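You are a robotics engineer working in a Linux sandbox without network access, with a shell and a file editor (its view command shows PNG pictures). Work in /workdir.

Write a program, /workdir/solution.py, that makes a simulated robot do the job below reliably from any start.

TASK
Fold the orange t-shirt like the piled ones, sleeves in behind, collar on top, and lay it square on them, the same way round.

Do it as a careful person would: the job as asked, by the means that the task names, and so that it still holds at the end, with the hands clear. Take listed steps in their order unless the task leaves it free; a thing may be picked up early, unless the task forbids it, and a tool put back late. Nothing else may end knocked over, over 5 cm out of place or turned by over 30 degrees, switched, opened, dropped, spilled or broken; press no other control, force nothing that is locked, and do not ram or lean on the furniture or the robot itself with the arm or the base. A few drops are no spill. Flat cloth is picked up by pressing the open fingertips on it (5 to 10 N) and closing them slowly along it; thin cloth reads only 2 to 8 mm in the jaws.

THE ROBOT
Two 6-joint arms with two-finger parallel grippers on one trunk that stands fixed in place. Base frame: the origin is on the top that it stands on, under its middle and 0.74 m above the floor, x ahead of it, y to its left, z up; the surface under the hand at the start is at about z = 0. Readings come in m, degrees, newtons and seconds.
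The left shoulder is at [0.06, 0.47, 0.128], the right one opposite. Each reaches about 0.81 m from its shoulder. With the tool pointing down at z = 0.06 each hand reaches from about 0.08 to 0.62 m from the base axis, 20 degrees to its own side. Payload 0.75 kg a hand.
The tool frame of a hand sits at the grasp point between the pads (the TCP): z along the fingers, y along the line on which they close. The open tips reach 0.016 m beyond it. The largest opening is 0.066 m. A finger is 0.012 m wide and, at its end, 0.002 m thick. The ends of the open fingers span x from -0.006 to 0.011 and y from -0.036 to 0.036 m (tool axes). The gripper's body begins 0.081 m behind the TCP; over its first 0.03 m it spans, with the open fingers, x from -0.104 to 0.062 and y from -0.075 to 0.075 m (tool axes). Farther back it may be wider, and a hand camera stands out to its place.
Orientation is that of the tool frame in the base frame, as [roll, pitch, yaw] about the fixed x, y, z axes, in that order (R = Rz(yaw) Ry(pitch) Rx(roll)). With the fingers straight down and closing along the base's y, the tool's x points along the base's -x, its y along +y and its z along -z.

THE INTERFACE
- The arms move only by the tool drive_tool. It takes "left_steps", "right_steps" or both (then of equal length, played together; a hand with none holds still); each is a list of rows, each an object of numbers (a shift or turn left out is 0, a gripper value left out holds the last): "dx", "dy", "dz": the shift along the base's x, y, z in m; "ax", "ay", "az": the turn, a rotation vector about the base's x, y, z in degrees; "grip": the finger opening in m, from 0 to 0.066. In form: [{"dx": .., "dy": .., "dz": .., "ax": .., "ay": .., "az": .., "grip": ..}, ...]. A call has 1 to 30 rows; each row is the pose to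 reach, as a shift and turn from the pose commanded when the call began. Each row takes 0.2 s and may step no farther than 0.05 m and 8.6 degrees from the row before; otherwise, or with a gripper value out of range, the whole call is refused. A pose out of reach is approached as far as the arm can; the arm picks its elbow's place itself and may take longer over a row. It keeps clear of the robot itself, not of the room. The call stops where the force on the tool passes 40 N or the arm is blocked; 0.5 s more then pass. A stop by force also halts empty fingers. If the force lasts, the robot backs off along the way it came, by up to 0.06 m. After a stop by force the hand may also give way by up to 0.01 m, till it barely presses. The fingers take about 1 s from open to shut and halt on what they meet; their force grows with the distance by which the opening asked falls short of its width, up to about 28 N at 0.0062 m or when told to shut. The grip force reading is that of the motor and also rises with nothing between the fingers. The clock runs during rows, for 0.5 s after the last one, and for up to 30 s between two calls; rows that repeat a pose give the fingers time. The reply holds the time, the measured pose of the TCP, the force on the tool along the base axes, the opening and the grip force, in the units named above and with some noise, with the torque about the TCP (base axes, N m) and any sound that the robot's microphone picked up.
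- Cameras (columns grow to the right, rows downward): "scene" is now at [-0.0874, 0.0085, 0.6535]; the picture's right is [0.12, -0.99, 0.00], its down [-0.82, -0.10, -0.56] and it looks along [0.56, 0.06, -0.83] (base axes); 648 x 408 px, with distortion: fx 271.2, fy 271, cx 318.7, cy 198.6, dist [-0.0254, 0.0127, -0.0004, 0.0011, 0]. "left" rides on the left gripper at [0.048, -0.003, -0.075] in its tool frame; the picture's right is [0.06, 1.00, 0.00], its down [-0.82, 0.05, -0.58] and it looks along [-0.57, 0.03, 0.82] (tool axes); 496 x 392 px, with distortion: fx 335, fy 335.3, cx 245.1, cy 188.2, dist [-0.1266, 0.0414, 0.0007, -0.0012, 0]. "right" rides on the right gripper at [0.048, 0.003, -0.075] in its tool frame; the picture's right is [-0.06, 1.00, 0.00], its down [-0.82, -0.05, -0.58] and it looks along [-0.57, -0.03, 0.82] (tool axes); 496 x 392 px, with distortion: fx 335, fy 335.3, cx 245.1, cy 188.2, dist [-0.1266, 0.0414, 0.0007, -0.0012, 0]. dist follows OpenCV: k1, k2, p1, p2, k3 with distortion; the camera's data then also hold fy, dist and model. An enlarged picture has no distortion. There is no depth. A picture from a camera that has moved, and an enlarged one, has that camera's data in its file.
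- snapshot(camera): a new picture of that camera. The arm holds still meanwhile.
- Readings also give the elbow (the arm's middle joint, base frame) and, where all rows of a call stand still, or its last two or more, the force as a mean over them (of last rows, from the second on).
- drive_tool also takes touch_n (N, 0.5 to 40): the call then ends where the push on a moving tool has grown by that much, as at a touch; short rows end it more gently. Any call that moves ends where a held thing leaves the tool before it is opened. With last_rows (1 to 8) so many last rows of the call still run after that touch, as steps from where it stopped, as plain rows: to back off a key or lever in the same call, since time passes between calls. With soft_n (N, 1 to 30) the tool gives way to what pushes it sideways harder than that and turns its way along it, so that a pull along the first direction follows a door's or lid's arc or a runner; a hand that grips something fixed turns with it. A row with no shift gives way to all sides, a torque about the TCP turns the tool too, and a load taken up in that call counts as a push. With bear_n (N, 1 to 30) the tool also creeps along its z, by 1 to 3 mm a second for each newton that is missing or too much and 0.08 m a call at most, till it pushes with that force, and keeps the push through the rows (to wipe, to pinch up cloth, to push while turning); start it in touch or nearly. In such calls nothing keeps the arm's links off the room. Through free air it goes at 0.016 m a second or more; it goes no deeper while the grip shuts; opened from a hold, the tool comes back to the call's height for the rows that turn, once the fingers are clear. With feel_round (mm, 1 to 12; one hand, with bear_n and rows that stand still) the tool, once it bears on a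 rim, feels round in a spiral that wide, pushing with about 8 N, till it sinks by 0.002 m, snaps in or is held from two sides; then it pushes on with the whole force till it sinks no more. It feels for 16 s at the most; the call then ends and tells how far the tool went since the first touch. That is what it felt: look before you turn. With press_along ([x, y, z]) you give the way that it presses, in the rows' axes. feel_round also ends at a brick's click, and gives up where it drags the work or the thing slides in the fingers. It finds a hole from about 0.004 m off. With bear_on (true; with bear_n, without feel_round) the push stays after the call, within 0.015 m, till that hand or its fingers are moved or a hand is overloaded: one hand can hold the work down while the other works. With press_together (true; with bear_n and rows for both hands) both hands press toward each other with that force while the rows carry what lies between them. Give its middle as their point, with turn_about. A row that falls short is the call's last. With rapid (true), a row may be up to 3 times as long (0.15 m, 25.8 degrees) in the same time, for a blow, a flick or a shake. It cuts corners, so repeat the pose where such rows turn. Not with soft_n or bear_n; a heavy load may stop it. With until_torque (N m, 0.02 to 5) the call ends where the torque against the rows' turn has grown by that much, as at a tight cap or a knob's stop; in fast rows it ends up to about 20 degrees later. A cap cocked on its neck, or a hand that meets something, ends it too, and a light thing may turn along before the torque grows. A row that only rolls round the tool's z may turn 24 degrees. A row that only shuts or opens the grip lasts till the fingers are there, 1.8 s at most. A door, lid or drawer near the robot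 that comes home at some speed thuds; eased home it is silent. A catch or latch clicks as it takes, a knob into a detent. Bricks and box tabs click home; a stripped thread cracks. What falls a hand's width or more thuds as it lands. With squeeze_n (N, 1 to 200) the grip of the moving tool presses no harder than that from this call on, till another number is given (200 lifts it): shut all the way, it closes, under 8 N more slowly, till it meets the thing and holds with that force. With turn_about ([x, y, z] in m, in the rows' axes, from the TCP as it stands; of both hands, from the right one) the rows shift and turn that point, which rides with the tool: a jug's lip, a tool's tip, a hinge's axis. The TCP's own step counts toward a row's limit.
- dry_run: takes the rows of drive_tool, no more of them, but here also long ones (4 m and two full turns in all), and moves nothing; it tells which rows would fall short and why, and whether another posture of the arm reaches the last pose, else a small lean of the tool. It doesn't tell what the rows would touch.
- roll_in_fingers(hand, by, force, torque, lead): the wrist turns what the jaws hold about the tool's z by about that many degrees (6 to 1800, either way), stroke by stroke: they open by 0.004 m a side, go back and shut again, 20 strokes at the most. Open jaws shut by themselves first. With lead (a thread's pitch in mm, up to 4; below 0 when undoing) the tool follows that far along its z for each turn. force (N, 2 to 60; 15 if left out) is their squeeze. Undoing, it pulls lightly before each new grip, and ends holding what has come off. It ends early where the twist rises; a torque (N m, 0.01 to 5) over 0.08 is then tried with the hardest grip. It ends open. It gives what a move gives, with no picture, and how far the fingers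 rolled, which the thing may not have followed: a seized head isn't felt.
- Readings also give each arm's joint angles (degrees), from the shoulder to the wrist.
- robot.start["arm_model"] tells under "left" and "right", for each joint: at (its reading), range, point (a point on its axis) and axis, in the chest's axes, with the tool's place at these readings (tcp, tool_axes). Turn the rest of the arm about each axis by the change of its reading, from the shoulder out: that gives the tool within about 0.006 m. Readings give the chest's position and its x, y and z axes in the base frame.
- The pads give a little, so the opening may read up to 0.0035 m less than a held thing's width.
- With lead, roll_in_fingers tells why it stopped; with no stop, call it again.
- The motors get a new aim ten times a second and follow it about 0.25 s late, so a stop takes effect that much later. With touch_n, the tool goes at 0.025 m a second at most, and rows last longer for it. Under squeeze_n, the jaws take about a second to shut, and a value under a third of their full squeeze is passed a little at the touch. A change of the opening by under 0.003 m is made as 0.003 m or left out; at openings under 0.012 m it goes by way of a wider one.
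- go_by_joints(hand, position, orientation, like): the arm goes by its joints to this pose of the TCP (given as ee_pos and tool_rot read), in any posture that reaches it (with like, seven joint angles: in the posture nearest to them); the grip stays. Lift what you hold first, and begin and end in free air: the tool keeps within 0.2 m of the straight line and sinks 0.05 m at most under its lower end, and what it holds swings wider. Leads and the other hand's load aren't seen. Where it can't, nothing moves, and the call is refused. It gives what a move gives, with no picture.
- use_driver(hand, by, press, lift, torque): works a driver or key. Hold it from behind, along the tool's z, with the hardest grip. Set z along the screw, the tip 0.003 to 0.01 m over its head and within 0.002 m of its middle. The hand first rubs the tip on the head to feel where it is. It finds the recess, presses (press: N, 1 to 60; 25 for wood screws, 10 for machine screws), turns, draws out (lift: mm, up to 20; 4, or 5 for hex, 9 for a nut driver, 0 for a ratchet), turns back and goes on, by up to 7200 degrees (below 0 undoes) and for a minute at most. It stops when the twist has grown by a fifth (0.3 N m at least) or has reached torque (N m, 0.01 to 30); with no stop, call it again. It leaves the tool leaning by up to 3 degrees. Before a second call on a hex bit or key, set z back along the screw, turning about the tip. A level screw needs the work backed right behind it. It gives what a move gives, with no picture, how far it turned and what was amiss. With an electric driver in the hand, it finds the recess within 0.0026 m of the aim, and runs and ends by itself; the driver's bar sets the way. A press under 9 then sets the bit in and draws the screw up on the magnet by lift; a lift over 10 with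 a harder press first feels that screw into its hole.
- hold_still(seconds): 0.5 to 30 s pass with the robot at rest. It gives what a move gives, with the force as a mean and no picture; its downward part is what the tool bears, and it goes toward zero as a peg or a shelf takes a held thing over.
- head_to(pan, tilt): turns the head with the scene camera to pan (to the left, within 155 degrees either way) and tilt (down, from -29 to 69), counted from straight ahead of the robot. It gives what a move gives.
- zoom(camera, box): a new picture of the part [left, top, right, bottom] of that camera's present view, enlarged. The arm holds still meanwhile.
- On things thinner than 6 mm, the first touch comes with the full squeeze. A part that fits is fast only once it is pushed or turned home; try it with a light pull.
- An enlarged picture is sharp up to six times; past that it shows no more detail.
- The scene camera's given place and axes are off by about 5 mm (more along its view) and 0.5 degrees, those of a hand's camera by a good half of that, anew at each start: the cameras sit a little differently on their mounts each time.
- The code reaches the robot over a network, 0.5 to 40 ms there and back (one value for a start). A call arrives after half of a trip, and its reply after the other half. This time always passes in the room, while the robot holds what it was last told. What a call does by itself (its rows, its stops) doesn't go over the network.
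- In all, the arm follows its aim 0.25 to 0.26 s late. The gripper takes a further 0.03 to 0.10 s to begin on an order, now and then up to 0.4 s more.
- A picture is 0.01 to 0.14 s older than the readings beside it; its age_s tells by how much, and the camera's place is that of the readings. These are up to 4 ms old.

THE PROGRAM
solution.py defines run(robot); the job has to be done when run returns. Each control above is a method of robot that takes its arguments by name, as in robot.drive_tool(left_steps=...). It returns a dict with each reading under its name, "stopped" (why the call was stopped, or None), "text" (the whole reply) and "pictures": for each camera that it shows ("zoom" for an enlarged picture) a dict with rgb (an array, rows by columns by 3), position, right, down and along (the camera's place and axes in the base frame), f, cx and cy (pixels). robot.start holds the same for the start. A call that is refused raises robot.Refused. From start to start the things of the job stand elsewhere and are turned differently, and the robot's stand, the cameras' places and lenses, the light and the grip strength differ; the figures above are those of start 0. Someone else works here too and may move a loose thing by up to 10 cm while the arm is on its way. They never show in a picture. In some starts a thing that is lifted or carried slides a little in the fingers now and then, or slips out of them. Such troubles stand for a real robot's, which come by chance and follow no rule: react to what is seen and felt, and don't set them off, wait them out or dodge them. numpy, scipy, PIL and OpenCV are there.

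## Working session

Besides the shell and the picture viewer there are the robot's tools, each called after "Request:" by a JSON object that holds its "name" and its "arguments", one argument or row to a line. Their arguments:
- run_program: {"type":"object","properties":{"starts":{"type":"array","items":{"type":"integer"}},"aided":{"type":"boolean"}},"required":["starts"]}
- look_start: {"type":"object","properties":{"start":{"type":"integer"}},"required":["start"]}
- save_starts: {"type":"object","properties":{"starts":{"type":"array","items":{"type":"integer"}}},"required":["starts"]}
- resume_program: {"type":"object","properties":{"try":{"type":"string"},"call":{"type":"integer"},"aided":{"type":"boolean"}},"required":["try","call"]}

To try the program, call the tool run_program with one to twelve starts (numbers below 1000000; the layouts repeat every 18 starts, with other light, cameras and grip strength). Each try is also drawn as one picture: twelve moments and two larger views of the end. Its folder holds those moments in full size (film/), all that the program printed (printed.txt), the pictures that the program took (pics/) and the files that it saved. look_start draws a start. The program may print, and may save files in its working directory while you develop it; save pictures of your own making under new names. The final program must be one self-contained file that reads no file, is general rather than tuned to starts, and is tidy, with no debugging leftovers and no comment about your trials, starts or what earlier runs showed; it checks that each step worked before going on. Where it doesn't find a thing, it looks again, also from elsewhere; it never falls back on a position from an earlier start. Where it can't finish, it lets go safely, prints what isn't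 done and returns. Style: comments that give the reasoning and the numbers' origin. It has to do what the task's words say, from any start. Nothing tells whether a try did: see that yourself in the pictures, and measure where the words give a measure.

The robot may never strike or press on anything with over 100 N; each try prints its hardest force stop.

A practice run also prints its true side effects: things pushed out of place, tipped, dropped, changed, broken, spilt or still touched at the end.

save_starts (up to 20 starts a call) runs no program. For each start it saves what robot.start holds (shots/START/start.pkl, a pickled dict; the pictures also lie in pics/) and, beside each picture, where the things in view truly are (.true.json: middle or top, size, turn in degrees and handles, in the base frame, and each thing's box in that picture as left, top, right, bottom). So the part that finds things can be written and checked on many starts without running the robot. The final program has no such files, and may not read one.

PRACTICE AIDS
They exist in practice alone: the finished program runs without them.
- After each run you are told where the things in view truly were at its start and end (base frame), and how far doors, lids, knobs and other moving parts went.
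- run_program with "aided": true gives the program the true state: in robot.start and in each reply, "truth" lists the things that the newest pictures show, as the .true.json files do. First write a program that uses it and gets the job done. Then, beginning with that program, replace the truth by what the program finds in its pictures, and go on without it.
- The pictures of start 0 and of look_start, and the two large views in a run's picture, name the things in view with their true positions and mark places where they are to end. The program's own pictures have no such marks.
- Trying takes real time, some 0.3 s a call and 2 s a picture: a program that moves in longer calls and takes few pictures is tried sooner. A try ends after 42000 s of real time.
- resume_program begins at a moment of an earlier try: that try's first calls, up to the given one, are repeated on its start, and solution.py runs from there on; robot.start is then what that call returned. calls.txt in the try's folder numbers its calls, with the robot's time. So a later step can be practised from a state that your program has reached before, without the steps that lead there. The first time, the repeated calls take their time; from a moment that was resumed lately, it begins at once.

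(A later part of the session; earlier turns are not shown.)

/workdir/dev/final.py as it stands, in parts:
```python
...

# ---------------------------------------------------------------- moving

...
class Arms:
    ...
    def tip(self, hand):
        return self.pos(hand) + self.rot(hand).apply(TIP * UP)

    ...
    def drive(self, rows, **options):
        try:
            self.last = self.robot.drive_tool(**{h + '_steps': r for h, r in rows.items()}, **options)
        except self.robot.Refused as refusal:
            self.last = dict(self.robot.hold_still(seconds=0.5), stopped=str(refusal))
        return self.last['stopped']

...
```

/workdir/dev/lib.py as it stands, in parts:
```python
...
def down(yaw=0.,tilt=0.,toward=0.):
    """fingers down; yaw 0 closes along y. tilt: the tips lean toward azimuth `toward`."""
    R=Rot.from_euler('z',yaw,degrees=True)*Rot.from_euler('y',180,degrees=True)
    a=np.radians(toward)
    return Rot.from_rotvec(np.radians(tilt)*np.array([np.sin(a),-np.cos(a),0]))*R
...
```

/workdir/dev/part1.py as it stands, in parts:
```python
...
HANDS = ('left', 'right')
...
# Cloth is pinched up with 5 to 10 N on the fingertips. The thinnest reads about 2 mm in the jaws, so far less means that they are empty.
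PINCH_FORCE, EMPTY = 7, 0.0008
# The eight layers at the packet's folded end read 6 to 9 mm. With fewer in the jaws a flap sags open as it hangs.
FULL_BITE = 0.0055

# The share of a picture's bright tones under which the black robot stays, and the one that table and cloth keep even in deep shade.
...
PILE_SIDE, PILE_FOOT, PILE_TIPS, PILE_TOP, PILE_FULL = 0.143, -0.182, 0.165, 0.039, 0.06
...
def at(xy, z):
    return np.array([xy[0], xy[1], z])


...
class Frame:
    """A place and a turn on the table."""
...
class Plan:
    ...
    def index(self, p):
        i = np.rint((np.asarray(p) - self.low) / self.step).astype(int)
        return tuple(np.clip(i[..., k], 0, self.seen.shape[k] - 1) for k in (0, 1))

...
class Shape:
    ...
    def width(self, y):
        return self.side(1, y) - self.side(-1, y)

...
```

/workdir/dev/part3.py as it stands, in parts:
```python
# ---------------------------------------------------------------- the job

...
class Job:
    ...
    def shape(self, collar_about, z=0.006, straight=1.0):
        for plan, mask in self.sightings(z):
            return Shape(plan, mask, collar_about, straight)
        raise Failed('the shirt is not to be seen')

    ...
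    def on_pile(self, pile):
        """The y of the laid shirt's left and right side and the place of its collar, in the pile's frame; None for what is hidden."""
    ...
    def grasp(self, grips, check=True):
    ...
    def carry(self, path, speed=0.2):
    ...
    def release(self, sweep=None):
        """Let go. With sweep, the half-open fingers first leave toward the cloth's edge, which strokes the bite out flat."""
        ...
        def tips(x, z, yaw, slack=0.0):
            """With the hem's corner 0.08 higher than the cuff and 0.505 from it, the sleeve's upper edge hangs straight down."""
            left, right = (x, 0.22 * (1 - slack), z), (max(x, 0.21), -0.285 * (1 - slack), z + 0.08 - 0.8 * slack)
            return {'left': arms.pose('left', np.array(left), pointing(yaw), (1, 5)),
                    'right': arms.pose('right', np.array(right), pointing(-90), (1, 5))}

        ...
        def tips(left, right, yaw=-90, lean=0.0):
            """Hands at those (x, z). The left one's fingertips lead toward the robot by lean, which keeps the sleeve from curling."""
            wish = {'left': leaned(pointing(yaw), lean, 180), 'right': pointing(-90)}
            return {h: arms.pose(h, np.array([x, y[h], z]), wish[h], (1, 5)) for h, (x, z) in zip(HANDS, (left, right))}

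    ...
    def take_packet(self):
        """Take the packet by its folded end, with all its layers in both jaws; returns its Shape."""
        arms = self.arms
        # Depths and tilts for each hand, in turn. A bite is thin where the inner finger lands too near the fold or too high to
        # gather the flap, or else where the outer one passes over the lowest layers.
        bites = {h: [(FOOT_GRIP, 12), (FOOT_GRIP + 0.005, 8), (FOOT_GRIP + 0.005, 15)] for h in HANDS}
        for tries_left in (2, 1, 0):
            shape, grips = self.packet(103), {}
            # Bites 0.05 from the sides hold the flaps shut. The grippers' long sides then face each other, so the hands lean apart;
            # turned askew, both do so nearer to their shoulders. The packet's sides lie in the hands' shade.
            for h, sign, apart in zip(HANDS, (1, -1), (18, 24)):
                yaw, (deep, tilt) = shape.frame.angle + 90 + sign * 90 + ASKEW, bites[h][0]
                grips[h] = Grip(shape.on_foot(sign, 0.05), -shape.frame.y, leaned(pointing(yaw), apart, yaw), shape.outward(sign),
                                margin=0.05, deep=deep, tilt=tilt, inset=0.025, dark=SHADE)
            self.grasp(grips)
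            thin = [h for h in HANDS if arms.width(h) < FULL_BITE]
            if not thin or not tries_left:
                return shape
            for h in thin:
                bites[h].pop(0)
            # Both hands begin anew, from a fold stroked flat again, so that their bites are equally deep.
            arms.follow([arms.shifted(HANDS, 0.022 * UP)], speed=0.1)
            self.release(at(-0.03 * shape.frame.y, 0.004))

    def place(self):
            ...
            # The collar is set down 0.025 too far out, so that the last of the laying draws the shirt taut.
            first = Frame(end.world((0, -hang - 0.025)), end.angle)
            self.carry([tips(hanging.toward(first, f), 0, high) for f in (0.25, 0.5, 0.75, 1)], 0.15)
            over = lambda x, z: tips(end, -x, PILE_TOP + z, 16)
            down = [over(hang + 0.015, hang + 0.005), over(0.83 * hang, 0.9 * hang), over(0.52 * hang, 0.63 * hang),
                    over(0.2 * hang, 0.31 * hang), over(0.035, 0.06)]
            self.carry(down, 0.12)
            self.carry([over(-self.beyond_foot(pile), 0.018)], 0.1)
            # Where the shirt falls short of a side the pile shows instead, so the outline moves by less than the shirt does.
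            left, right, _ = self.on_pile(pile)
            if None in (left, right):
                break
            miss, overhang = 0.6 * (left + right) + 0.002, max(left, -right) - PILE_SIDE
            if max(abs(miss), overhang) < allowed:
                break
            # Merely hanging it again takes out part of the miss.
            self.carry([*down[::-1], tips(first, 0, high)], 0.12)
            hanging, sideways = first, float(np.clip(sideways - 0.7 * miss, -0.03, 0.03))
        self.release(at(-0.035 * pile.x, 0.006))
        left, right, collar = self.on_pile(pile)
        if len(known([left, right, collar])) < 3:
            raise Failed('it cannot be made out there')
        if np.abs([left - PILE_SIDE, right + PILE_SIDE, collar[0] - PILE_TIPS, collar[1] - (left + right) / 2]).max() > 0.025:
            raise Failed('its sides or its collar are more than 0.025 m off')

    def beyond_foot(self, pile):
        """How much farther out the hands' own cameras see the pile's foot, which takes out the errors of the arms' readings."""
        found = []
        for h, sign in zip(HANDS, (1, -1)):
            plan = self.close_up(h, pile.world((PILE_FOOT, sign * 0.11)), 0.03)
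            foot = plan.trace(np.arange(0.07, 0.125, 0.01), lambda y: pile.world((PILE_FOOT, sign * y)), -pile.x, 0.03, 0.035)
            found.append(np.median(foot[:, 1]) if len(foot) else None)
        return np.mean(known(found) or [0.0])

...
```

View /workdir/view/a.png

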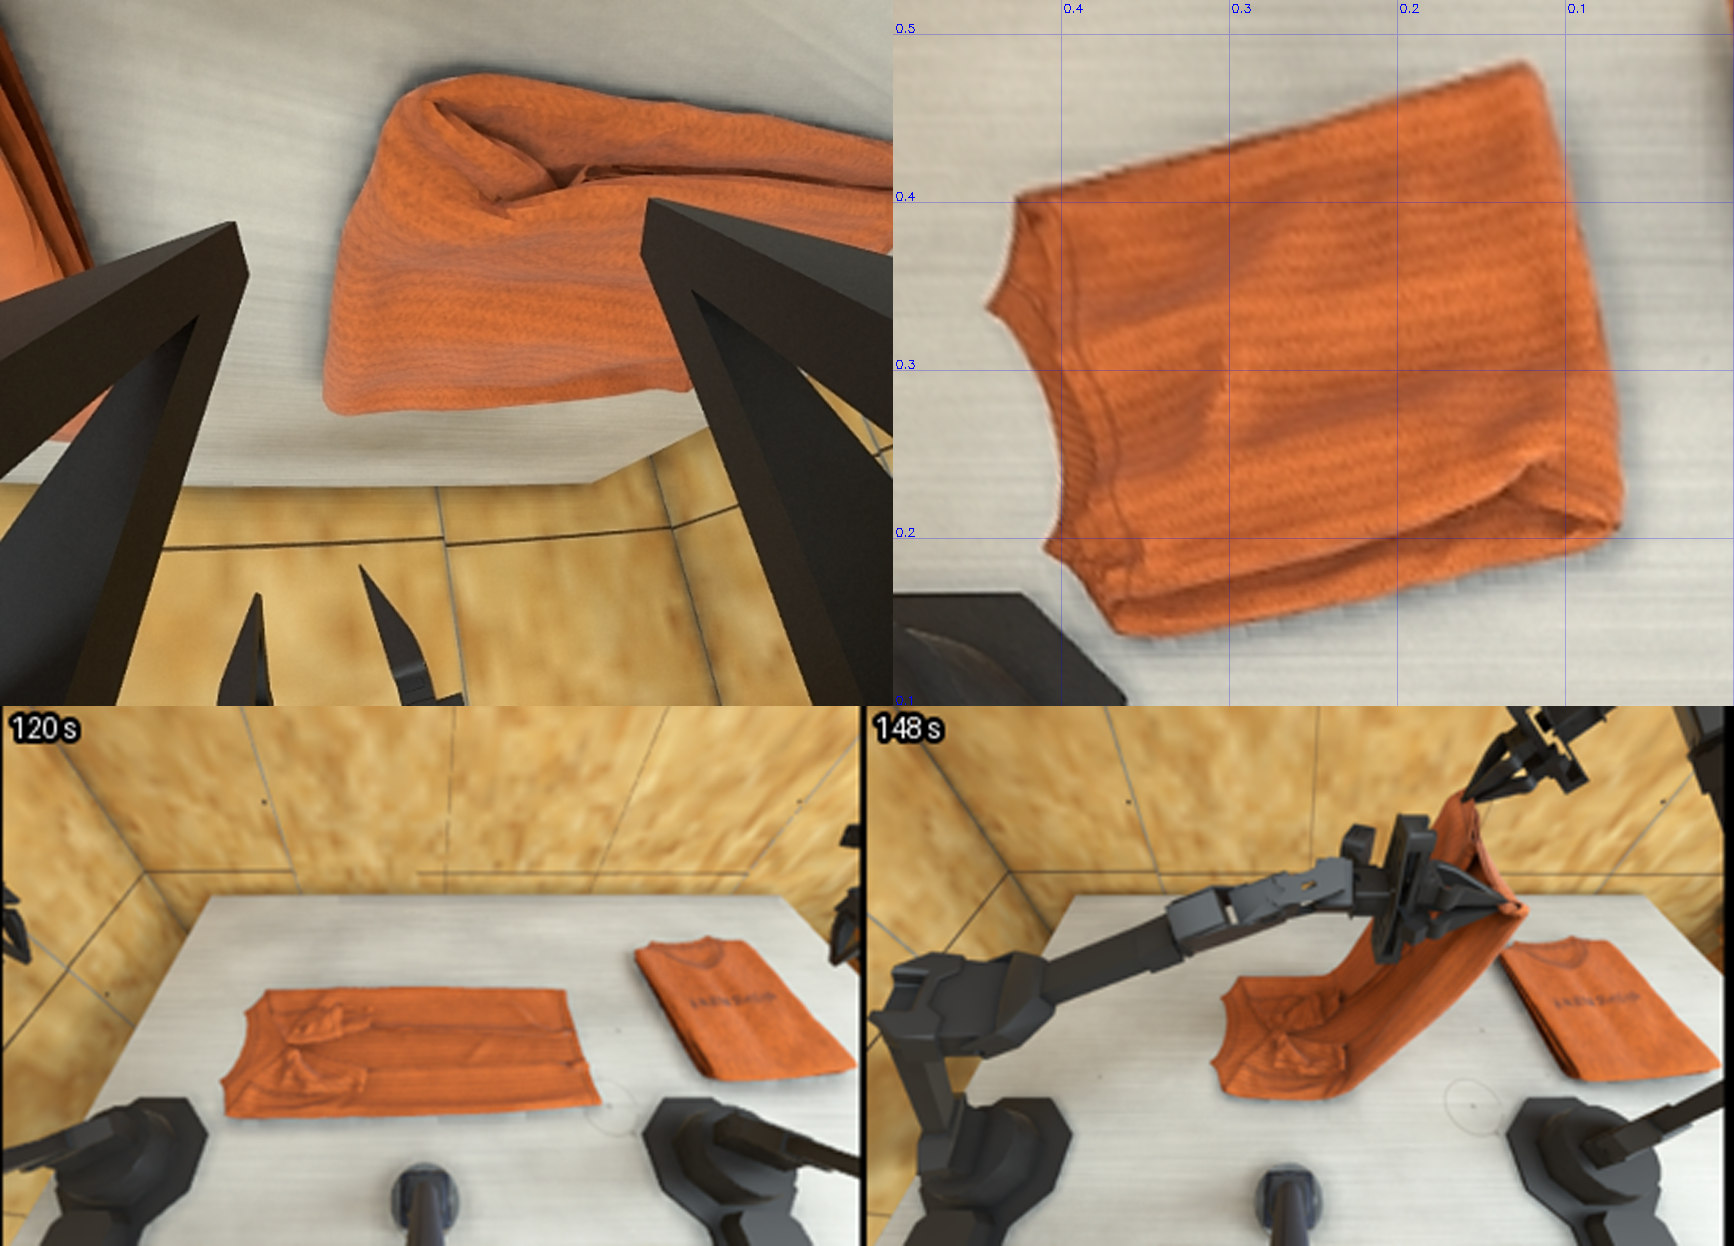

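View /workdir/view/p.png

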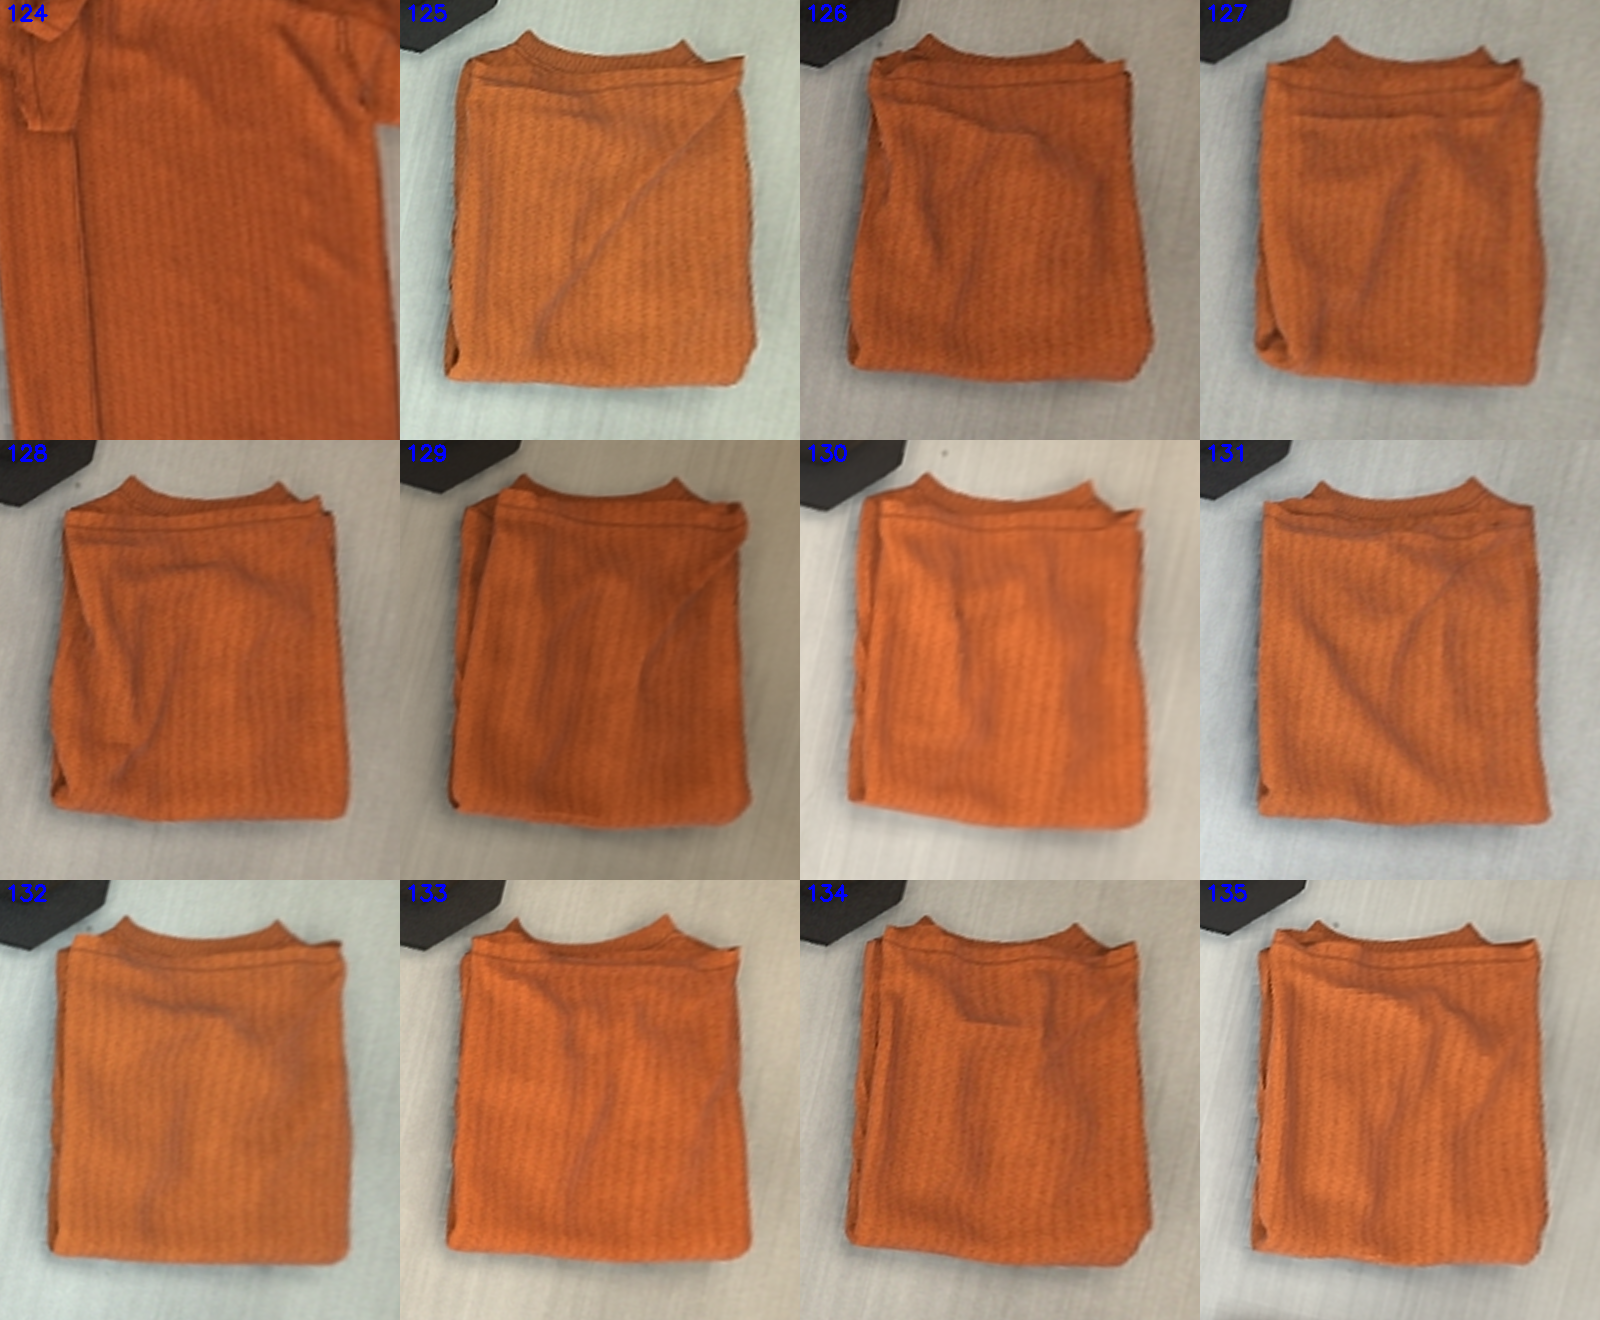

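```bash
cd /workdir && python - <<'E'
base=open('dev/final_025.py').read()
s=base
def rep(old,new):
    global s
    assert s.count(old)==1,old
    s=s.replace(old,new)
rep("""PINCH_FORCE, EMPTY = 7, 0.0008
""","""PINCH_FORCE, EMPTY = 7, 0.0008
# The eight layers at the packet's folded end read 6 to 9 mm when just taken; less means that a flap is not among them.
FULL_BITE = 0.0055
""")
rep("""        self.grasp(grips)
        start = Frame((arms.tip('left') + arms.tip('right')) / 2, shape.frame.angle)
""","""        self.grasp(grips)
        misshapen = min(arms.width(h) for h in HANDS) < FULL_BITE
        start = Frame((arms.tip('left') + arms.tip('right')) / 2, shape.frame.angle)
""")
rep("""            # Where the shirt falls short of a side the pile shows instead, so the outline moves by less than the shirt does.
            left, right, _ = self.on_pile(pile)
            if None in (left, right):
                break
            miss, overhang = 0.6 * (left + right) + 0.002, max(left, -right) - PILE_SIDE
            if max(abs(miss), overhang) < allowed:
                break
            # Merely hanging it again takes out part of the miss.
            self.carry([*down[::-1], tips(first, 0, high)], 0.12)
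            hanging, sideways = first, float(np.clip(sideways - 0.7 * miss, -0.03, 0.03))
        self.release(at(-0.035 * pile.x, 0.006))
""","""            # Where the shirt falls short of a side the pile shows instead, so the miss is told by the overhang. What overhangs on both
            # sides is width, which no second laying cures.
            left, right, _ = self.on_pile(pile)
            if None in (left, right) or min(abs(left + right), max(left, -right) - PILE_SIDE) < allowed:
                break
            # Merely hanging it again takes out over half of the miss.
            self.carry([*down[::-1], tips(first, 0, high)], 0.12)
            hanging, sideways = first, float(np.clip(sideways - 0.42 * (left + right + 0.003), -0.03, 0.03))
        if misshapen:
            self.draw_taut(pile.y)
        self.release(at(-0.035 * pile.x, 0.006))
""")
rep("""    def beyond_foot(self, pile):
""","""    def draw_taut(self, leftward):
        \"\"\"Part the hands until the fold between them is taut, since a slack one would be left in a pleat.\"\"\"
        arms = self.arms
        pull = lambda: np.subtract(arms.last['right_wrist_force'], arms.last['left_wrist_force'])[:2] @ leftward / 2
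        rows = lambda by: [dict(zip(('dx', 'dy'), map(float, by * leftward)))] * 3
        before = pull()
        for _ in range(4):
            arms.drive({'left': rows(0.006), 'right': rows(-0.006)})
            # About half of these 8 N is the joints' friction.
            if pull() - before > 8:
                break
        # The other half stretches the cloth, which would spring back into wrinkles if it were let go like that.
        arms.drive({'left': rows(-0.01), 'right': rows(0.01)})

    def beyond_foot(self, pile):
""")
a=s.index("# ---------------------------------------------------------------- moving"); b=s.index("# ---------------------------------------------------------------- the job")
for k,t in enumerate((s[:a],s[a:b],s[b:])): open(f'dev/part{k+1}.py','w').write(t)
E
cat dev/part1.py dev/part2.py dev/part3.py > dev/final.py && awk 'length>140' dev/final.py; diff dev/final_025.py dev/final.py | head -70
timeout 280 python dev/t6.py 2>&1 | grep -E '^t |Error|Failed|====='
sed -i 's/max(r\[.grip.\],0.0065)/max(r["grip"],0.005)/' dev/mock.py; timeout 280 python dev/t6.py 2>&1 | grep -E '^t |Error|Failed|====='; sed -i 's/max(r\["grip"\],0.005)/max(r["grip"],0.0065)/' dev/mock.py
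cp dev/final.py solution.py; cp dev/final.py dev/final_033.py
```

```text
26a27,28
> # The eight layers at the packet's folded end read 6 to 9 mm when just taken; less means that a flap is not among them.
> FULL_BITE = 0.0055
1091a1094
>         misshapen = min(arms.width(h) for h in HANDS) < FULL_BITE
1129c1132,1133
<             # Where the shirt falls short of a side the pile shows instead, so the outline moves by less than the shirt does.
---
>             # Where the shirt falls short of a side the pile shows instead, so the miss is told by the overhang. What overhangs on both
>             # sides is width, which no second laying cures.
1131c1135
<             if None in (left, right):
---
>             if None in (left, right) or min(abs(left + right), max(left, -right) - PILE_SIDE) < allowed:
1133,1136c1137
<             miss, overhang = 0.6 * (left + right) + 0.002, max(left, -right) - PILE_SIDE
<             if max(abs(miss), overhang) < allowed:
<                 break
<             # Merely hanging it again takes out part of the miss.
---
>             # Merely hanging it again takes out over half of the miss.
1138c1139,1141
<             hanging, sideways = first, float(np.clip(sideways - 0.7 * miss, -0.03, 0.03))
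---
>             hanging, sideways = first, float(np.clip(sideways - 0.42 * (left + right + 0.003), -0.03, 0.03))
>         if misshapen:
>             self.draw_taut(pile.y)
1144a1148,1161
> 
>     def draw_taut(self, leftward):
>         """Part the hands until the fold between them is taut, since a slack one would be left in a pleat."""
>         arms = self.arms
>         pull = lambda: np.subtract(arms.last['right_wrist_force'], arms.last['left_wrist_force'])[:2] @ leftward / 2
>         rows = lambda by: [dict(zip(('dx', 'dy'), map(float, by * leftward)))] * 3
>         before = pull()
>         for _ in range(4):
>             arms.drive({'left': rows(0.006), 'right': rows(-0.006)})
>             # About half of these 8 N is the joints' friction.
>             if pull() - before > 8:
>                 break
>         # The other half stretches the cloth, which would spring back into wrinkles if it were let go like that.
>         arms.drive({'left': rows(-0.01), 'right': rows(0.01)})
=====
t 257.10000000000014
=====
t 255.3000000000001
=====
t 252.70000000000013
=====
t 262.6000000000001
=====
t 260.80000000000007
=====
t 258.2000000000001
```

```bash
cd /workdir; cmp solution.py dev/final.py && cmp solution.py dev/final_033.py && echo same; wc -l solution.py; ls; ls runs 2>/dev/null | tail -20
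```

```text
same
1205 solution.py
__pycache__
dev
pics
runs
shots
solution.py
start0
view
024_start124
025_start136
025_start137
025_start138
025_start139
025_start140
025_start141
025_start142
025_start143
025_start144
025_start145
025_start146
025_start147
026_start144
027_start139
028_start139
029_start144
030_start144
031_start139
032_start139
```

```bash
cd /workdir; sed -n 1,420p solution.py
```

```text
"""Fold the loose t-shirt like the piled ones and lay it square on them.

The shirt is hung by one long side and laid out on its front, both sides are folded in over its back and the hem is folded up. The
packet is then lifted by its folded end and laid over onto the pile, which brings the collar on top. Only one hand reaches the pile
where it stands, so it is pushed to where both do, and pushed back afterwards.

Lengths are in metres and angles in degrees, in the base frame unless a Frame is named. "Near" and "far" are as seen from the robot.
"""
import re

import cv2
import numpy as np
from scipy import ndimage, optimize
from scipy.spatial.transform import Rotation, Slerp

HANDS = ('left', 'right')
UP = np.array([0.0, 0.0, 1.0])
PRESS_DOWN = [0, 0, -1]

# The arm, from its description and its model: TCP to fingertips, TCP to wrist, the length of a link, and the farthest that the wrist
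# may be from the shoulder with the elbow still a little bent.
TIP, WRIST, LINK, REACH = 0.016, 0.2, 0.303, 0.575
# The corner of a fingertip on the camera's side, in tool axes.
CORNER = np.array([0.0075, 0.0, TIP])
# Cloth is pinched up with 5 to 10 N on the fingertips. The thinnest reads about 2 mm in the jaws, so far less means that they are empty.
PINCH_FORCE, EMPTY = 7, 0.0008
# The eight layers at the packet's folded end read 6 to 9 mm when just taken; less means that a flap is not among them.
FULL_BITE = 0.0055

# The share of a picture's bright tones under which the black robot stays, and the one that table and cloth keep even in deep shade.
DARK, SHADE = 0.42, 0.2

# The shape of this kind of shirt. LOOSE: its outline as it is left lying, in three panels with its back up; the origin is its right
# shoulder. PILED: the outline of a folded one about its middle, x toward the collar. HEAD: how far its upper edge lies below the
# collar's tips, by distance from the centre line.
LOOSE = np.array([(0.122, -0.158), (0.151, -0.142), (0.125, 0.334), (0.111, 0.421), (0.103, 0.580), (0.080, 0.584),
                  (-0.033, 0.490), (-0.019, 0.445), (-0.146, 0.432), (-0.140, -0.073), (0.055, -0.096), (0.095, -0.151)])
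PILED = np.array([(0.163, 0.084), (0.146, 0.102), (0.142, 0.13), (0.132, 0.137), (-0.182, 0.134), (-0.182, -0.138), (0.135, -0.141),
                  (0.145, -0.133), (0.149, -0.08), (0.165, -0.063), (0.152, -0.03), (0.148, 0.01), (0.151, 0.05)])
HEAD = np.array([(0.04, 0.022), (0.077, 0.0), (0.093, 0.017), (0.14, 0.036)])
SHIRT_WIDTH, SHIRT_LENGTH, COLLAR_HALF = 0.497, 0.69, 0.077
# The pile: half its width, the x of its folded end and of its collar's tips, and its height without and with the new shirt.
PILE_SIDE, PILE_FOOT, PILE_TIPS, PILE_TOP, PILE_FULL = 0.143, -0.182, 0.165, 0.039, 0.06
# The widths to fold to: the pile's at the shoulders, and less at the hem, which has to stay hidden under them.
TOP_WIDTH, HEM_WIDTH = 0.282, 0.264
# How far from the shoulder the near sleeve is held, and how far from the folded end the packet is.
SLEEVE_GRIP, FOOT_GRIP = 0.095, 0.036


class Failed(Exception):
    """The job cannot go on."""


class Again(Failed):
    """The step went wrong in a way that letting go and looking again may cure."""


def unit(angle):
    return np.array([np.cos(np.radians(angle)), np.sin(np.radians(angle))])


def azimuth(v):
    return float(np.degrees(np.arctan2(v[1], v[0])))


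def wrap(angle):
    return (angle + 180.0) % 360.0 - 180.0


def at(xy, z):
    return np.array([xy[0], xy[1], z])


def known(values):
    return [v for v in values if v is not None]


class Frame:
    """A place and a turn on the table."""

    def __init__(self, origin, angle):
        self.origin, self.angle = np.array(origin[:2], float), float(angle)
        self.x, self.y = unit(angle), unit(angle + 90)

    def world(self, p):
        return self.origin + np.asarray(p, float) @ np.array([self.x, self.y])

    def local(self, p):
        return (np.asarray(p, float)[..., :2] - self.origin) @ np.array([self.x, self.y]).T

    def toward(self, other, part):
        return Frame(self.origin + part * (other.origin - self.origin), self.angle + part * wrap(other.angle - self.angle))

    def near(self, other, distance, angle):
        return np.linalg.norm(other.origin - self.origin) < distance and abs(wrap(other.angle - self.angle)) < angle


# ---------------------------------------------------------------- seeing

def project(cam, points):
    """Pixels of points in the base frame; far outside the picture for those that the lens cannot see."""
    d = points - cam['position']
    depth = d @ cam['along']
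    depth = np.where(depth > 0.01, depth, np.nan)
    x, y = d @ cam['right'] / depth, d @ cam['down'] / depth
    r2 = x * x + y * y
    if 'dist' in cam:
        k1, k2, p1, p2, k3 = cam['dist']
        s = np.where(r2 < 3.0, 1 + k1 * r2 + k2 * r2 ** 2 + k3 * r2 ** 3, np.nan)
        x, y = x * s + 2 * p1 * x * y + p2 * (r2 + 2 * x * x), y * s + p1 * (r2 + 2 * y * y) + 2 * p2 * x * y
    uv = np.stack([cam['f'] * x + cam['cx'], cam.get('fy', cam['f']) * y + cam['cy']], -1)
    return np.nan_to_num(uv, nan=-100.0).astype(np.float32)


def mount_error(cam, position, rot, opening):
    """Where a hand's camera truly sits, from its given place and in tool axes, told by where it sees its own black fingertips."""
    grey = cv2.GaussianBlur(cam['rgb'].astype(np.float32), (0, 0), 0.8).max(-1)
    dark = grey < DARK * np.percentile(grey, 90)
    corners = position + rot.apply([CORNER + (0, side * (opening / 2 + 0.001), 0) for side in (-1, 1)])
    seen = []
    for (u, v), inward in zip(project(cam, corners).astype(int) - 35, (1, -1)):
        rows, columns = np.nonzero(dark[v:v + 70, u:u + 70])
        if not len(rows):
            return np.zeros(3)
        k = np.argmax(inward * columns - rows)
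        seen.append((u + columns[k], v + rows[k]))
    mm = optimize.least_squares(lambda d: (project(cam, corners - d / 1000) - seen).ravel(), np.ones(3), diff_step=0.05).x
    # The mounts differ by a few millimetres; much more means that something else dark was taken for a finger.
    return rot.inv().apply(mm / 1000) if np.linalg.norm(mm) < 10 else np.zeros(3)


class Plan:
    """A picture redrawn as a map of the level plane at height z, each cell being cloth, bare or unseen."""

    def __init__(self, cam, z, low=(-0.05, -1.0), high=(0.8, 0.9), step=0.002):
        self.z, self.low, self.step, self.eye = z, np.array(low, float), step, np.array(cam['position'][:2])
        x, y = np.meshgrid(np.arange(low[0], high[0], step), np.arange(low[1], high[1], step), indexing='ij')
        self.xy = np.stack([x, y], -1)
        uv = project(cam, np.stack([x, y, np.full_like(x, z)], -1))
        smooth = cv2.GaussianBlur(cam['rgb'].astype(np.float32), (0, 0), 0.8)
        rgb = cv2.remap(smooth, uv[..., 0], uv[..., 1], cv2.INTER_LINEAR)
        # The robot is black, so dark cells count as unseen. The weights of the logarithms sum to zero, which cancels the light's
        # strength, and they put the grey table and the yellow wall on the same side, away from orange.
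        self.light = rgb.max(-1) / np.percentile(smooth.max(-1), 90)
        self.orange = np.log(rgb + 8) @ [1.0, -1.5, 0.5] > 0.12
        self.seen = self.light > DARK
        self.cloth = self.seen & self.orange

    def index(self, p):
        i = np.rint((np.asarray(p) - self.low) / self.step).astype(int)
        return tuple(np.clip(i[..., k], 0, self.seen.shape[k] - 1) for k in (0, 1))

    def blobs(self):
        """Masks of the patches of cloth that cover a fifth of a folded shirt or more."""
        labels, count = ndimage.label(ndimage.binary_opening(self.cloth, iterations=1))
        areas = np.bincount(labels.ravel()) * self.step ** 2
        return [ndimage.binary_fill_holes(labels == k) for k in range(1, count + 1) if areas[k] > 0.02]

    def rim(self, mask, facing=None):
        """Points of the outline that no arm hides; with facing, only those that face the camera or only those that do not."""
        hidden = ndimage.binary_dilation(ndimage.binary_opening(~self.seen & ~mask, iterations=3), iterations=4)
        rim = mask & ~ndimage.binary_erosion(mask) & ~hidden
        if facing is not None:
            inward = np.stack(np.gradient(ndimage.gaussian_filter(mask.astype(float), 4)), -1)
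            rim &= ((inward * (self.xy - self.eye)).sum(-1) > 0) == facing
        return self.xy[rim]

    def edge(self, p, out, inside=0.04, outside=0.05, mask=None, dark=DARK):
        """How far from p, along out, the cloth ends; None unless bare table is seen just beyond it or beyond its shadow."""
        seen = self.light > dark
        mask = seen & self.orange if mask is None else mask
        t = np.arange(outside, -inside, -0.001)
        found = []
        for side in (-0.004, 0.0, 0.004):
            i = self.index(p + side * np.array([-out[1], out[0]]) + t[:, None] * out)
            on, bare = mask[i], seen[i] & ~mask[i]
            starts = [k for k in range(4, len(t) - 5) if on[k:k + 5].all() and not on[k - 1]]
            if starts and bare[max(0, starts[0] - 18):starts[0]].sum() >= 3:
                found.append(t[starts[0]])
        return float(np.median(found)) if len(found) >= 2 else None

    def trace(self, stations, point, out, inside, outside):
        """Rows of a station and the edge's distance from point(station), for those stations at which the edge shows."""
        found = [(s, self.edge(np.asarray(point(s)), out, inside, outside)) for s in stations]
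        return np.array([f for f in found if f[1] is not None]).reshape(-1, 2)


def outline_distance(polygon, points):
    a, b = polygon, np.roll(polygon, -1, 0)
    d = points[:, None] - a
    t = np.clip((d * (b - a)).sum(-1) / ((b - a) ** 2).sum(-1), 0, 1)
    return np.linalg.norm(d - t[..., None] * (b - a), axis=-1).min(1)


def fit_outline(polygon, rim, angles, centre, weight=1.0):
    """The Frame that lays the polygon on the rim's points, and the share of them that then lie on it."""
    if len(rim) < 50:
        return None, 0.0
    some = slice(None, None, max(1, len(rim) // 300))
    rim, weight = rim[some], np.broadcast_to(weight, len(rim))[some]
    # The angle is fitted in hundreds of degrees, to be of a size with the metres.
    distance = lambda q: outline_distance(polygon, Frame(q, q[2] * 100).local(rim))
    middle = (polygon.max(0) + polygon.min(0)) / 2
    fits = [optimize.least_squares(lambda q: weight * distance(q), [*(centre - Frame((0, 0), angle).world(middle)), angle / 100],
                                   loss='soft_l1', f_scale=0.004, max_nfev=40) for angle in angles]
    # A fit that has turned far from all the angles tried has matched the wrong sides.
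    best = min(fits, key=lambda fit: (np.abs(np.array(angles) - 100 * fit.x[2]).min() > 20, fit.cost)).x
    return Frame(best, wrap(best[2] * 100)), float(np.average(distance(best) < 0.012, weights=weight))


def fit_line(t, value):
    """A straight line through most of the values, leaving out the worst."""
    keep = np.ones(len(t), bool)
    for _ in range(4):
        line = np.polyfit(t[keep], value[keep], 1)
        error = np.abs(np.polyval(line, t) - value)
        keep = error <= max(0.004, np.percentile(error, 70))
    return line


def find_collar(across, head):
    """The point between the collar's tips, from the shirt's upper edge at stations 4 mm apart.

    The tips are the pair of peaks, a collar's width apart, that stands highest and has the deepest dip between.
    """
    gap = round(2 * COLLAR_HALF / 0.004)
    peak = ndimage.maximum_filter1d(head, 5)
    score = [peak[k] + peak[k + gap] - np.median(head[k + 8:k + gap - 8]) for k in range(len(across) - gap)]
    k = int(np.argmax(ndimage.uniform_filter1d(np.array(score), 5, mode='nearest')))
    return np.array([across[k] + across[k + gap], peak[k] + peak[k + gap]]) / 2


def collar_line(plan, frame, guess, stations, reach):
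    """The x in frame of the collar's tips, from the shirt's upper edge at those stations; None if too little of it shows."""
    found = plan.trace(stations, lambda u: frame.world((guess - np.interp(abs(u), *HEAD.T), u)), frame.x, reach, reach)
    return guess + np.median(found[:, 1]) if len(found) >= 3 else None


def width_line(plan, frame, low, high, stations):
    """The width of the cloth as a straight line over y in frame, from its edges near x = low and high; None if too few show."""
    sides = []
    for x, sign in ((low, -1), (high, 1)):
        found = plan.trace(stations, lambda y: frame.world((x, y)), sign * frame.x, 0.06, 0.09)
        if len(found) < len(stations) / 2:
            return None
        sides.append(fit_line(found[:, 0], x + sign * found[:, 1]))
    return sides[1] - sides[0]


def near_shoulder(plan):
    """While the near flap is held: how far its fold lies from the collar's tip (None if unseen), and whether the shoulder lies flat.

    The hands lay the shirt out with its near tip at about (0.2, 0.375), so the upper edge is sought around there.
    """
    head = plan.trace(np.arange(0.1, 0.28, 0.003), lambda x: (x, 0.33), unit(90), 0.09, 0.09) + (0, 0.33)
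    if len(head) < 15:
        return None, False
    tip = head[np.argmax(ndimage.uniform_filter1d(head[:, 1], 3))]
    fold = plan.trace(np.arange(0.05, 0.201, 0.01), lambda below: tip - (0.07, below), unit(180), 0.06, 0.09) + (0, 0.07)
    if len(fold) < 10:
        return None, False
    # A twist shows as a kink in the fold, and a pleat as a tip that falls 0.03 or more short.
    kink = np.max(np.interp(fold[:, 0], *fold[[0, -1]].T) - fold[:, 1])
    return float(np.median(fold[:6, 1])), kink < 0.011 and tip[1] > 0.345


class Shape:
    """The shirt lying flat, at any stage of folding. Its frame's y points to the collar; low and high are the lines of its sides."""

    def __init__(self, plan, mask, collar_about, straight):
        self.plan, self.mask, self.straight = plan, mask, straight
        self.points = plan.xy[mask]
        box = cv2.minAreaRect((self.points * 1000).astype(np.float32))
        # Even fully folded it is 280 mm wide.
        if min(box[1]) < 220:
            raise Failed('the shirt is bunched up')
        self.frame = Frame(self.points.mean(0), collar_about - 90 + ((box[2] - collar_about + 45) % 90 - 45))
        for _ in range(2):
            self.measure()
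            self.frame = Frame(self.frame.origin, self.frame.angle - np.degrees(np.arctan((self.low[0] + self.high[0]) / 2)))
        self.measure()

    def profile(self, axis):
        """Stations 4 mm apart along one axis, with the cloth's least and greatest reach along the other."""
        q = self.frame.local(self.points)
        cell = np.rint(q[:, axis] / 0.004).astype(int)
        cells = np.unique(cell)
        return cells * 0.004, ndimage.minimum(q[:, 1 - axis], cell, cells), ndimage.maximum(q[:, 1 - axis], cell, cells)

    def measure(self):
        y, low, high = self.profile(1)
        body = (y > y[0] + 0.04) & (y < y[-1] - 0.08)
        # While the far sleeve is still spread, that side is straight only up to the armpit.
        part = body & (y < y[0] + self.straight)
        self.low, self.high = fit_line(y[body], low[body]), fit_line(y[part], high[part])
        x, foot, head = self.profile(0)
        self.foot = float(np.median(foot))
        self.area = len(self.points) * self.plan.step ** 2
        self.collar = find_collar(x, head)
        self.length = self.collar[1] - self.foot

    def side(self, sign, y):
        return float(np.polyval(self.high if sign > 0 else self.low, y))

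    def width(self, y):
        return self.side(1, y) - self.side(-1, y)

    def outward(self, sign):
        slope = (self.high if sign > 0 else self.low)[0]
        return sign * unit(self.frame.angle - np.degrees(np.arctan(slope)))

    def edge_point(self, sign, y):
        p = self.frame.world((self.side(sign, y), y))
        out = self.outward(sign)
        return p + (self.plan.edge(p, out, mask=self.mask) or 0.0) * out

    def corner(self, sign):
        """The y at which the foot end meets one side."""
        p = self.edge_point(sign, self.foot + 0.03) - 0.024 * self.outward(sign)
        return self.frame.local(p - (self.plan.edge(p, -self.frame.y, 0.04, 0.1, self.mask) or 0.03) * self.frame.y)[1]

    def on_foot(self, sign, margin):
        """The point of the foot end that lies margin inside one side."""
        y = self.corner(sign)
        return self.frame.world((self.side(sign, y + 0.04) - sign * margin, y))


# ---------------------------------------------------------------- moving

def pointing(yaw):
    """Fingers straight down, the gripper's long side toward yaw and its camera on the other."""
    return Rotation.from_euler('z', yaw, degrees=True) * Rotation.from_euler('y', 180, degrees=True)


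def leaned(rot, tilt, toward):
    """rot, tilted so that the fingertips lead in the direction toward."""
    return Rotation.from_rotvec(np.radians(tilt) * at(unit(toward - 90), 0)) * rot


def tcp(tip, rot):
    return tip - rot.apply(TIP * UP), rot


# All the ways in which the tool may be swung off a wished orientation without rolling it, and where its z then points.
SWINGS = np.stack(np.meshgrid(np.arange(-132, 133, 3), np.arange(-99, 100, 3), [0]), -1).reshape(-1, 3)
SWUNG = Rotation.from_rotvec(SWINGS, degrees=True).apply(UP)


class Arms:
    """Both arms, driven through poses given as (TCP position, Rotation)."""

    def __init__(self, robot):
        self.robot, self.last = robot, robot.start
        chest = np.array(robot.start['chest position'])
        self.shoulder = {h: chest + robot.start['arm_model'][h]['point'][1] for h in HANDS}

    def pos(self, hand):
        return np.array(self.last[hand + '_ee_pos'], float)

    def rot(self, hand):
        return Rotation.from_euler('xyz', self.last[hand + '_tool_rot'], degrees=True)

    def width(self, hand):
        return self.last[hand + '_width']

    def push(self, hand):
        return self.last[hand + '_wrist_force'][2]

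    def tip(self, hand):
        return self.pos(hand) + self.rot(hand).apply(TIP * UP)

    def strain(self, hand, tip, along):
        """By how many mm and degrees a pose exceeds the arm's reach and the wrist's bend (116 is near its stop, 0 is singular)."""
        wrist = tip - (WRIST + TIP) * along - self.shoulder[hand]
        far, flat = np.linalg.norm(wrist, axis=-1), np.linalg.norm(wrist[..., :2], axis=-1)
        slope = np.arctan2(wrist[..., 2], flat) - np.arccos(np.minimum(1.0, far / (2 * LINK)))
        cosine = np.cos(slope) * (wrist * along)[..., :2].sum(-1) / flat + np.sin(slope) * along[..., 2]
        bend = np.degrees(np.arccos(np.clip(cosine, -1, 1)))
        return np.maximum(0.0, far - REACH) * 1000 + np.maximum(0.0, bend - 116) + np.maximum(0.0, 22 - bend)

    def pose(self, hand, tip, wish, stiff=(1, 3)):
        """The reachable pose with the fingertips at tip that is nearest to wish; stiff prices swings about the tool's x and y."""
        cost = 5 * self.strain(hand, tip, SWUNG @ wish.as_matrix().T) + np.linalg.norm(SWINGS[:, :2] * stiff, axis=1)
        return tcp(tip, wish * Rotation.from_rotvec(SWINGS[np.argmin(cost)], degrees=True))

    def touching(self, hand, xy, wish):
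        """An orientation for xy on the table, swung only about the line of the fingertips, so that both still touch."""
        rot = self.pose(hand, at(xy, 0.04), wish, (1000, 1))[1]
        along = rot.apply(UP)
        if self.strain(hand, at(xy, 0.04), along) > 15 or along[2] > -0.55:
            raise Failed('the shirt is out of reach')
        return rot

    def shifted(self, hands, shift):
        return {h: self.pose(h, self.tip(h) + shift, self.rot(h), (1, 1)) for h in hands}

    def drive(self, rows, **options):
        try:
            self.last = self.robot.drive_tool(**{h + '_steps': r for h, r in rows.items()}, **options)
        except self.robot.Refused as refusal:
            self.last = dict(self.robot.hold_still(seconds=0.5), stopped=str(refusal))
        return self.last['stopped']

    def still(self, hands, rows, **options):
        return self.drive({h: rows for h in hands}, **options)

    def rows(self, path, speed):
        """Rows from the measured pose through the path's stops, each with the number of stops that are done after it.

        The robot adds them to the commanded pose, which takes out the sag that the soft joints have just now.
        """
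        start = now = {h: (self.pos(h), self.rot(h)) for h in path[0]}
        for k, stop in enumerate(path):
            # A row lasts 0.2 s and may turn 8.6 degrees.
            count = max(max(np.linalg.norm(stop[h][0] - now[h][0]) / (0.2 * speed),
                            np.degrees((stop[h][1] * now[h][1].inv()).magnitude()) / 8.0) for h in now)
            turn = {h: Slerp([0, 1], Rotation.concatenate([now[h][1], stop[h][1]])) for h in now}
            for f in np.linspace(0, 1, max(1, int(np.ceil(count))) + 1)[1:]:
                values = {h: (*(now[h][0] + f * (stop[h][0] - now[h][0]) - start[h][0]),
                              *(turn[h](f) * start[h][1].inv()).as_rotvec(degrees=True)) for h in now}
```

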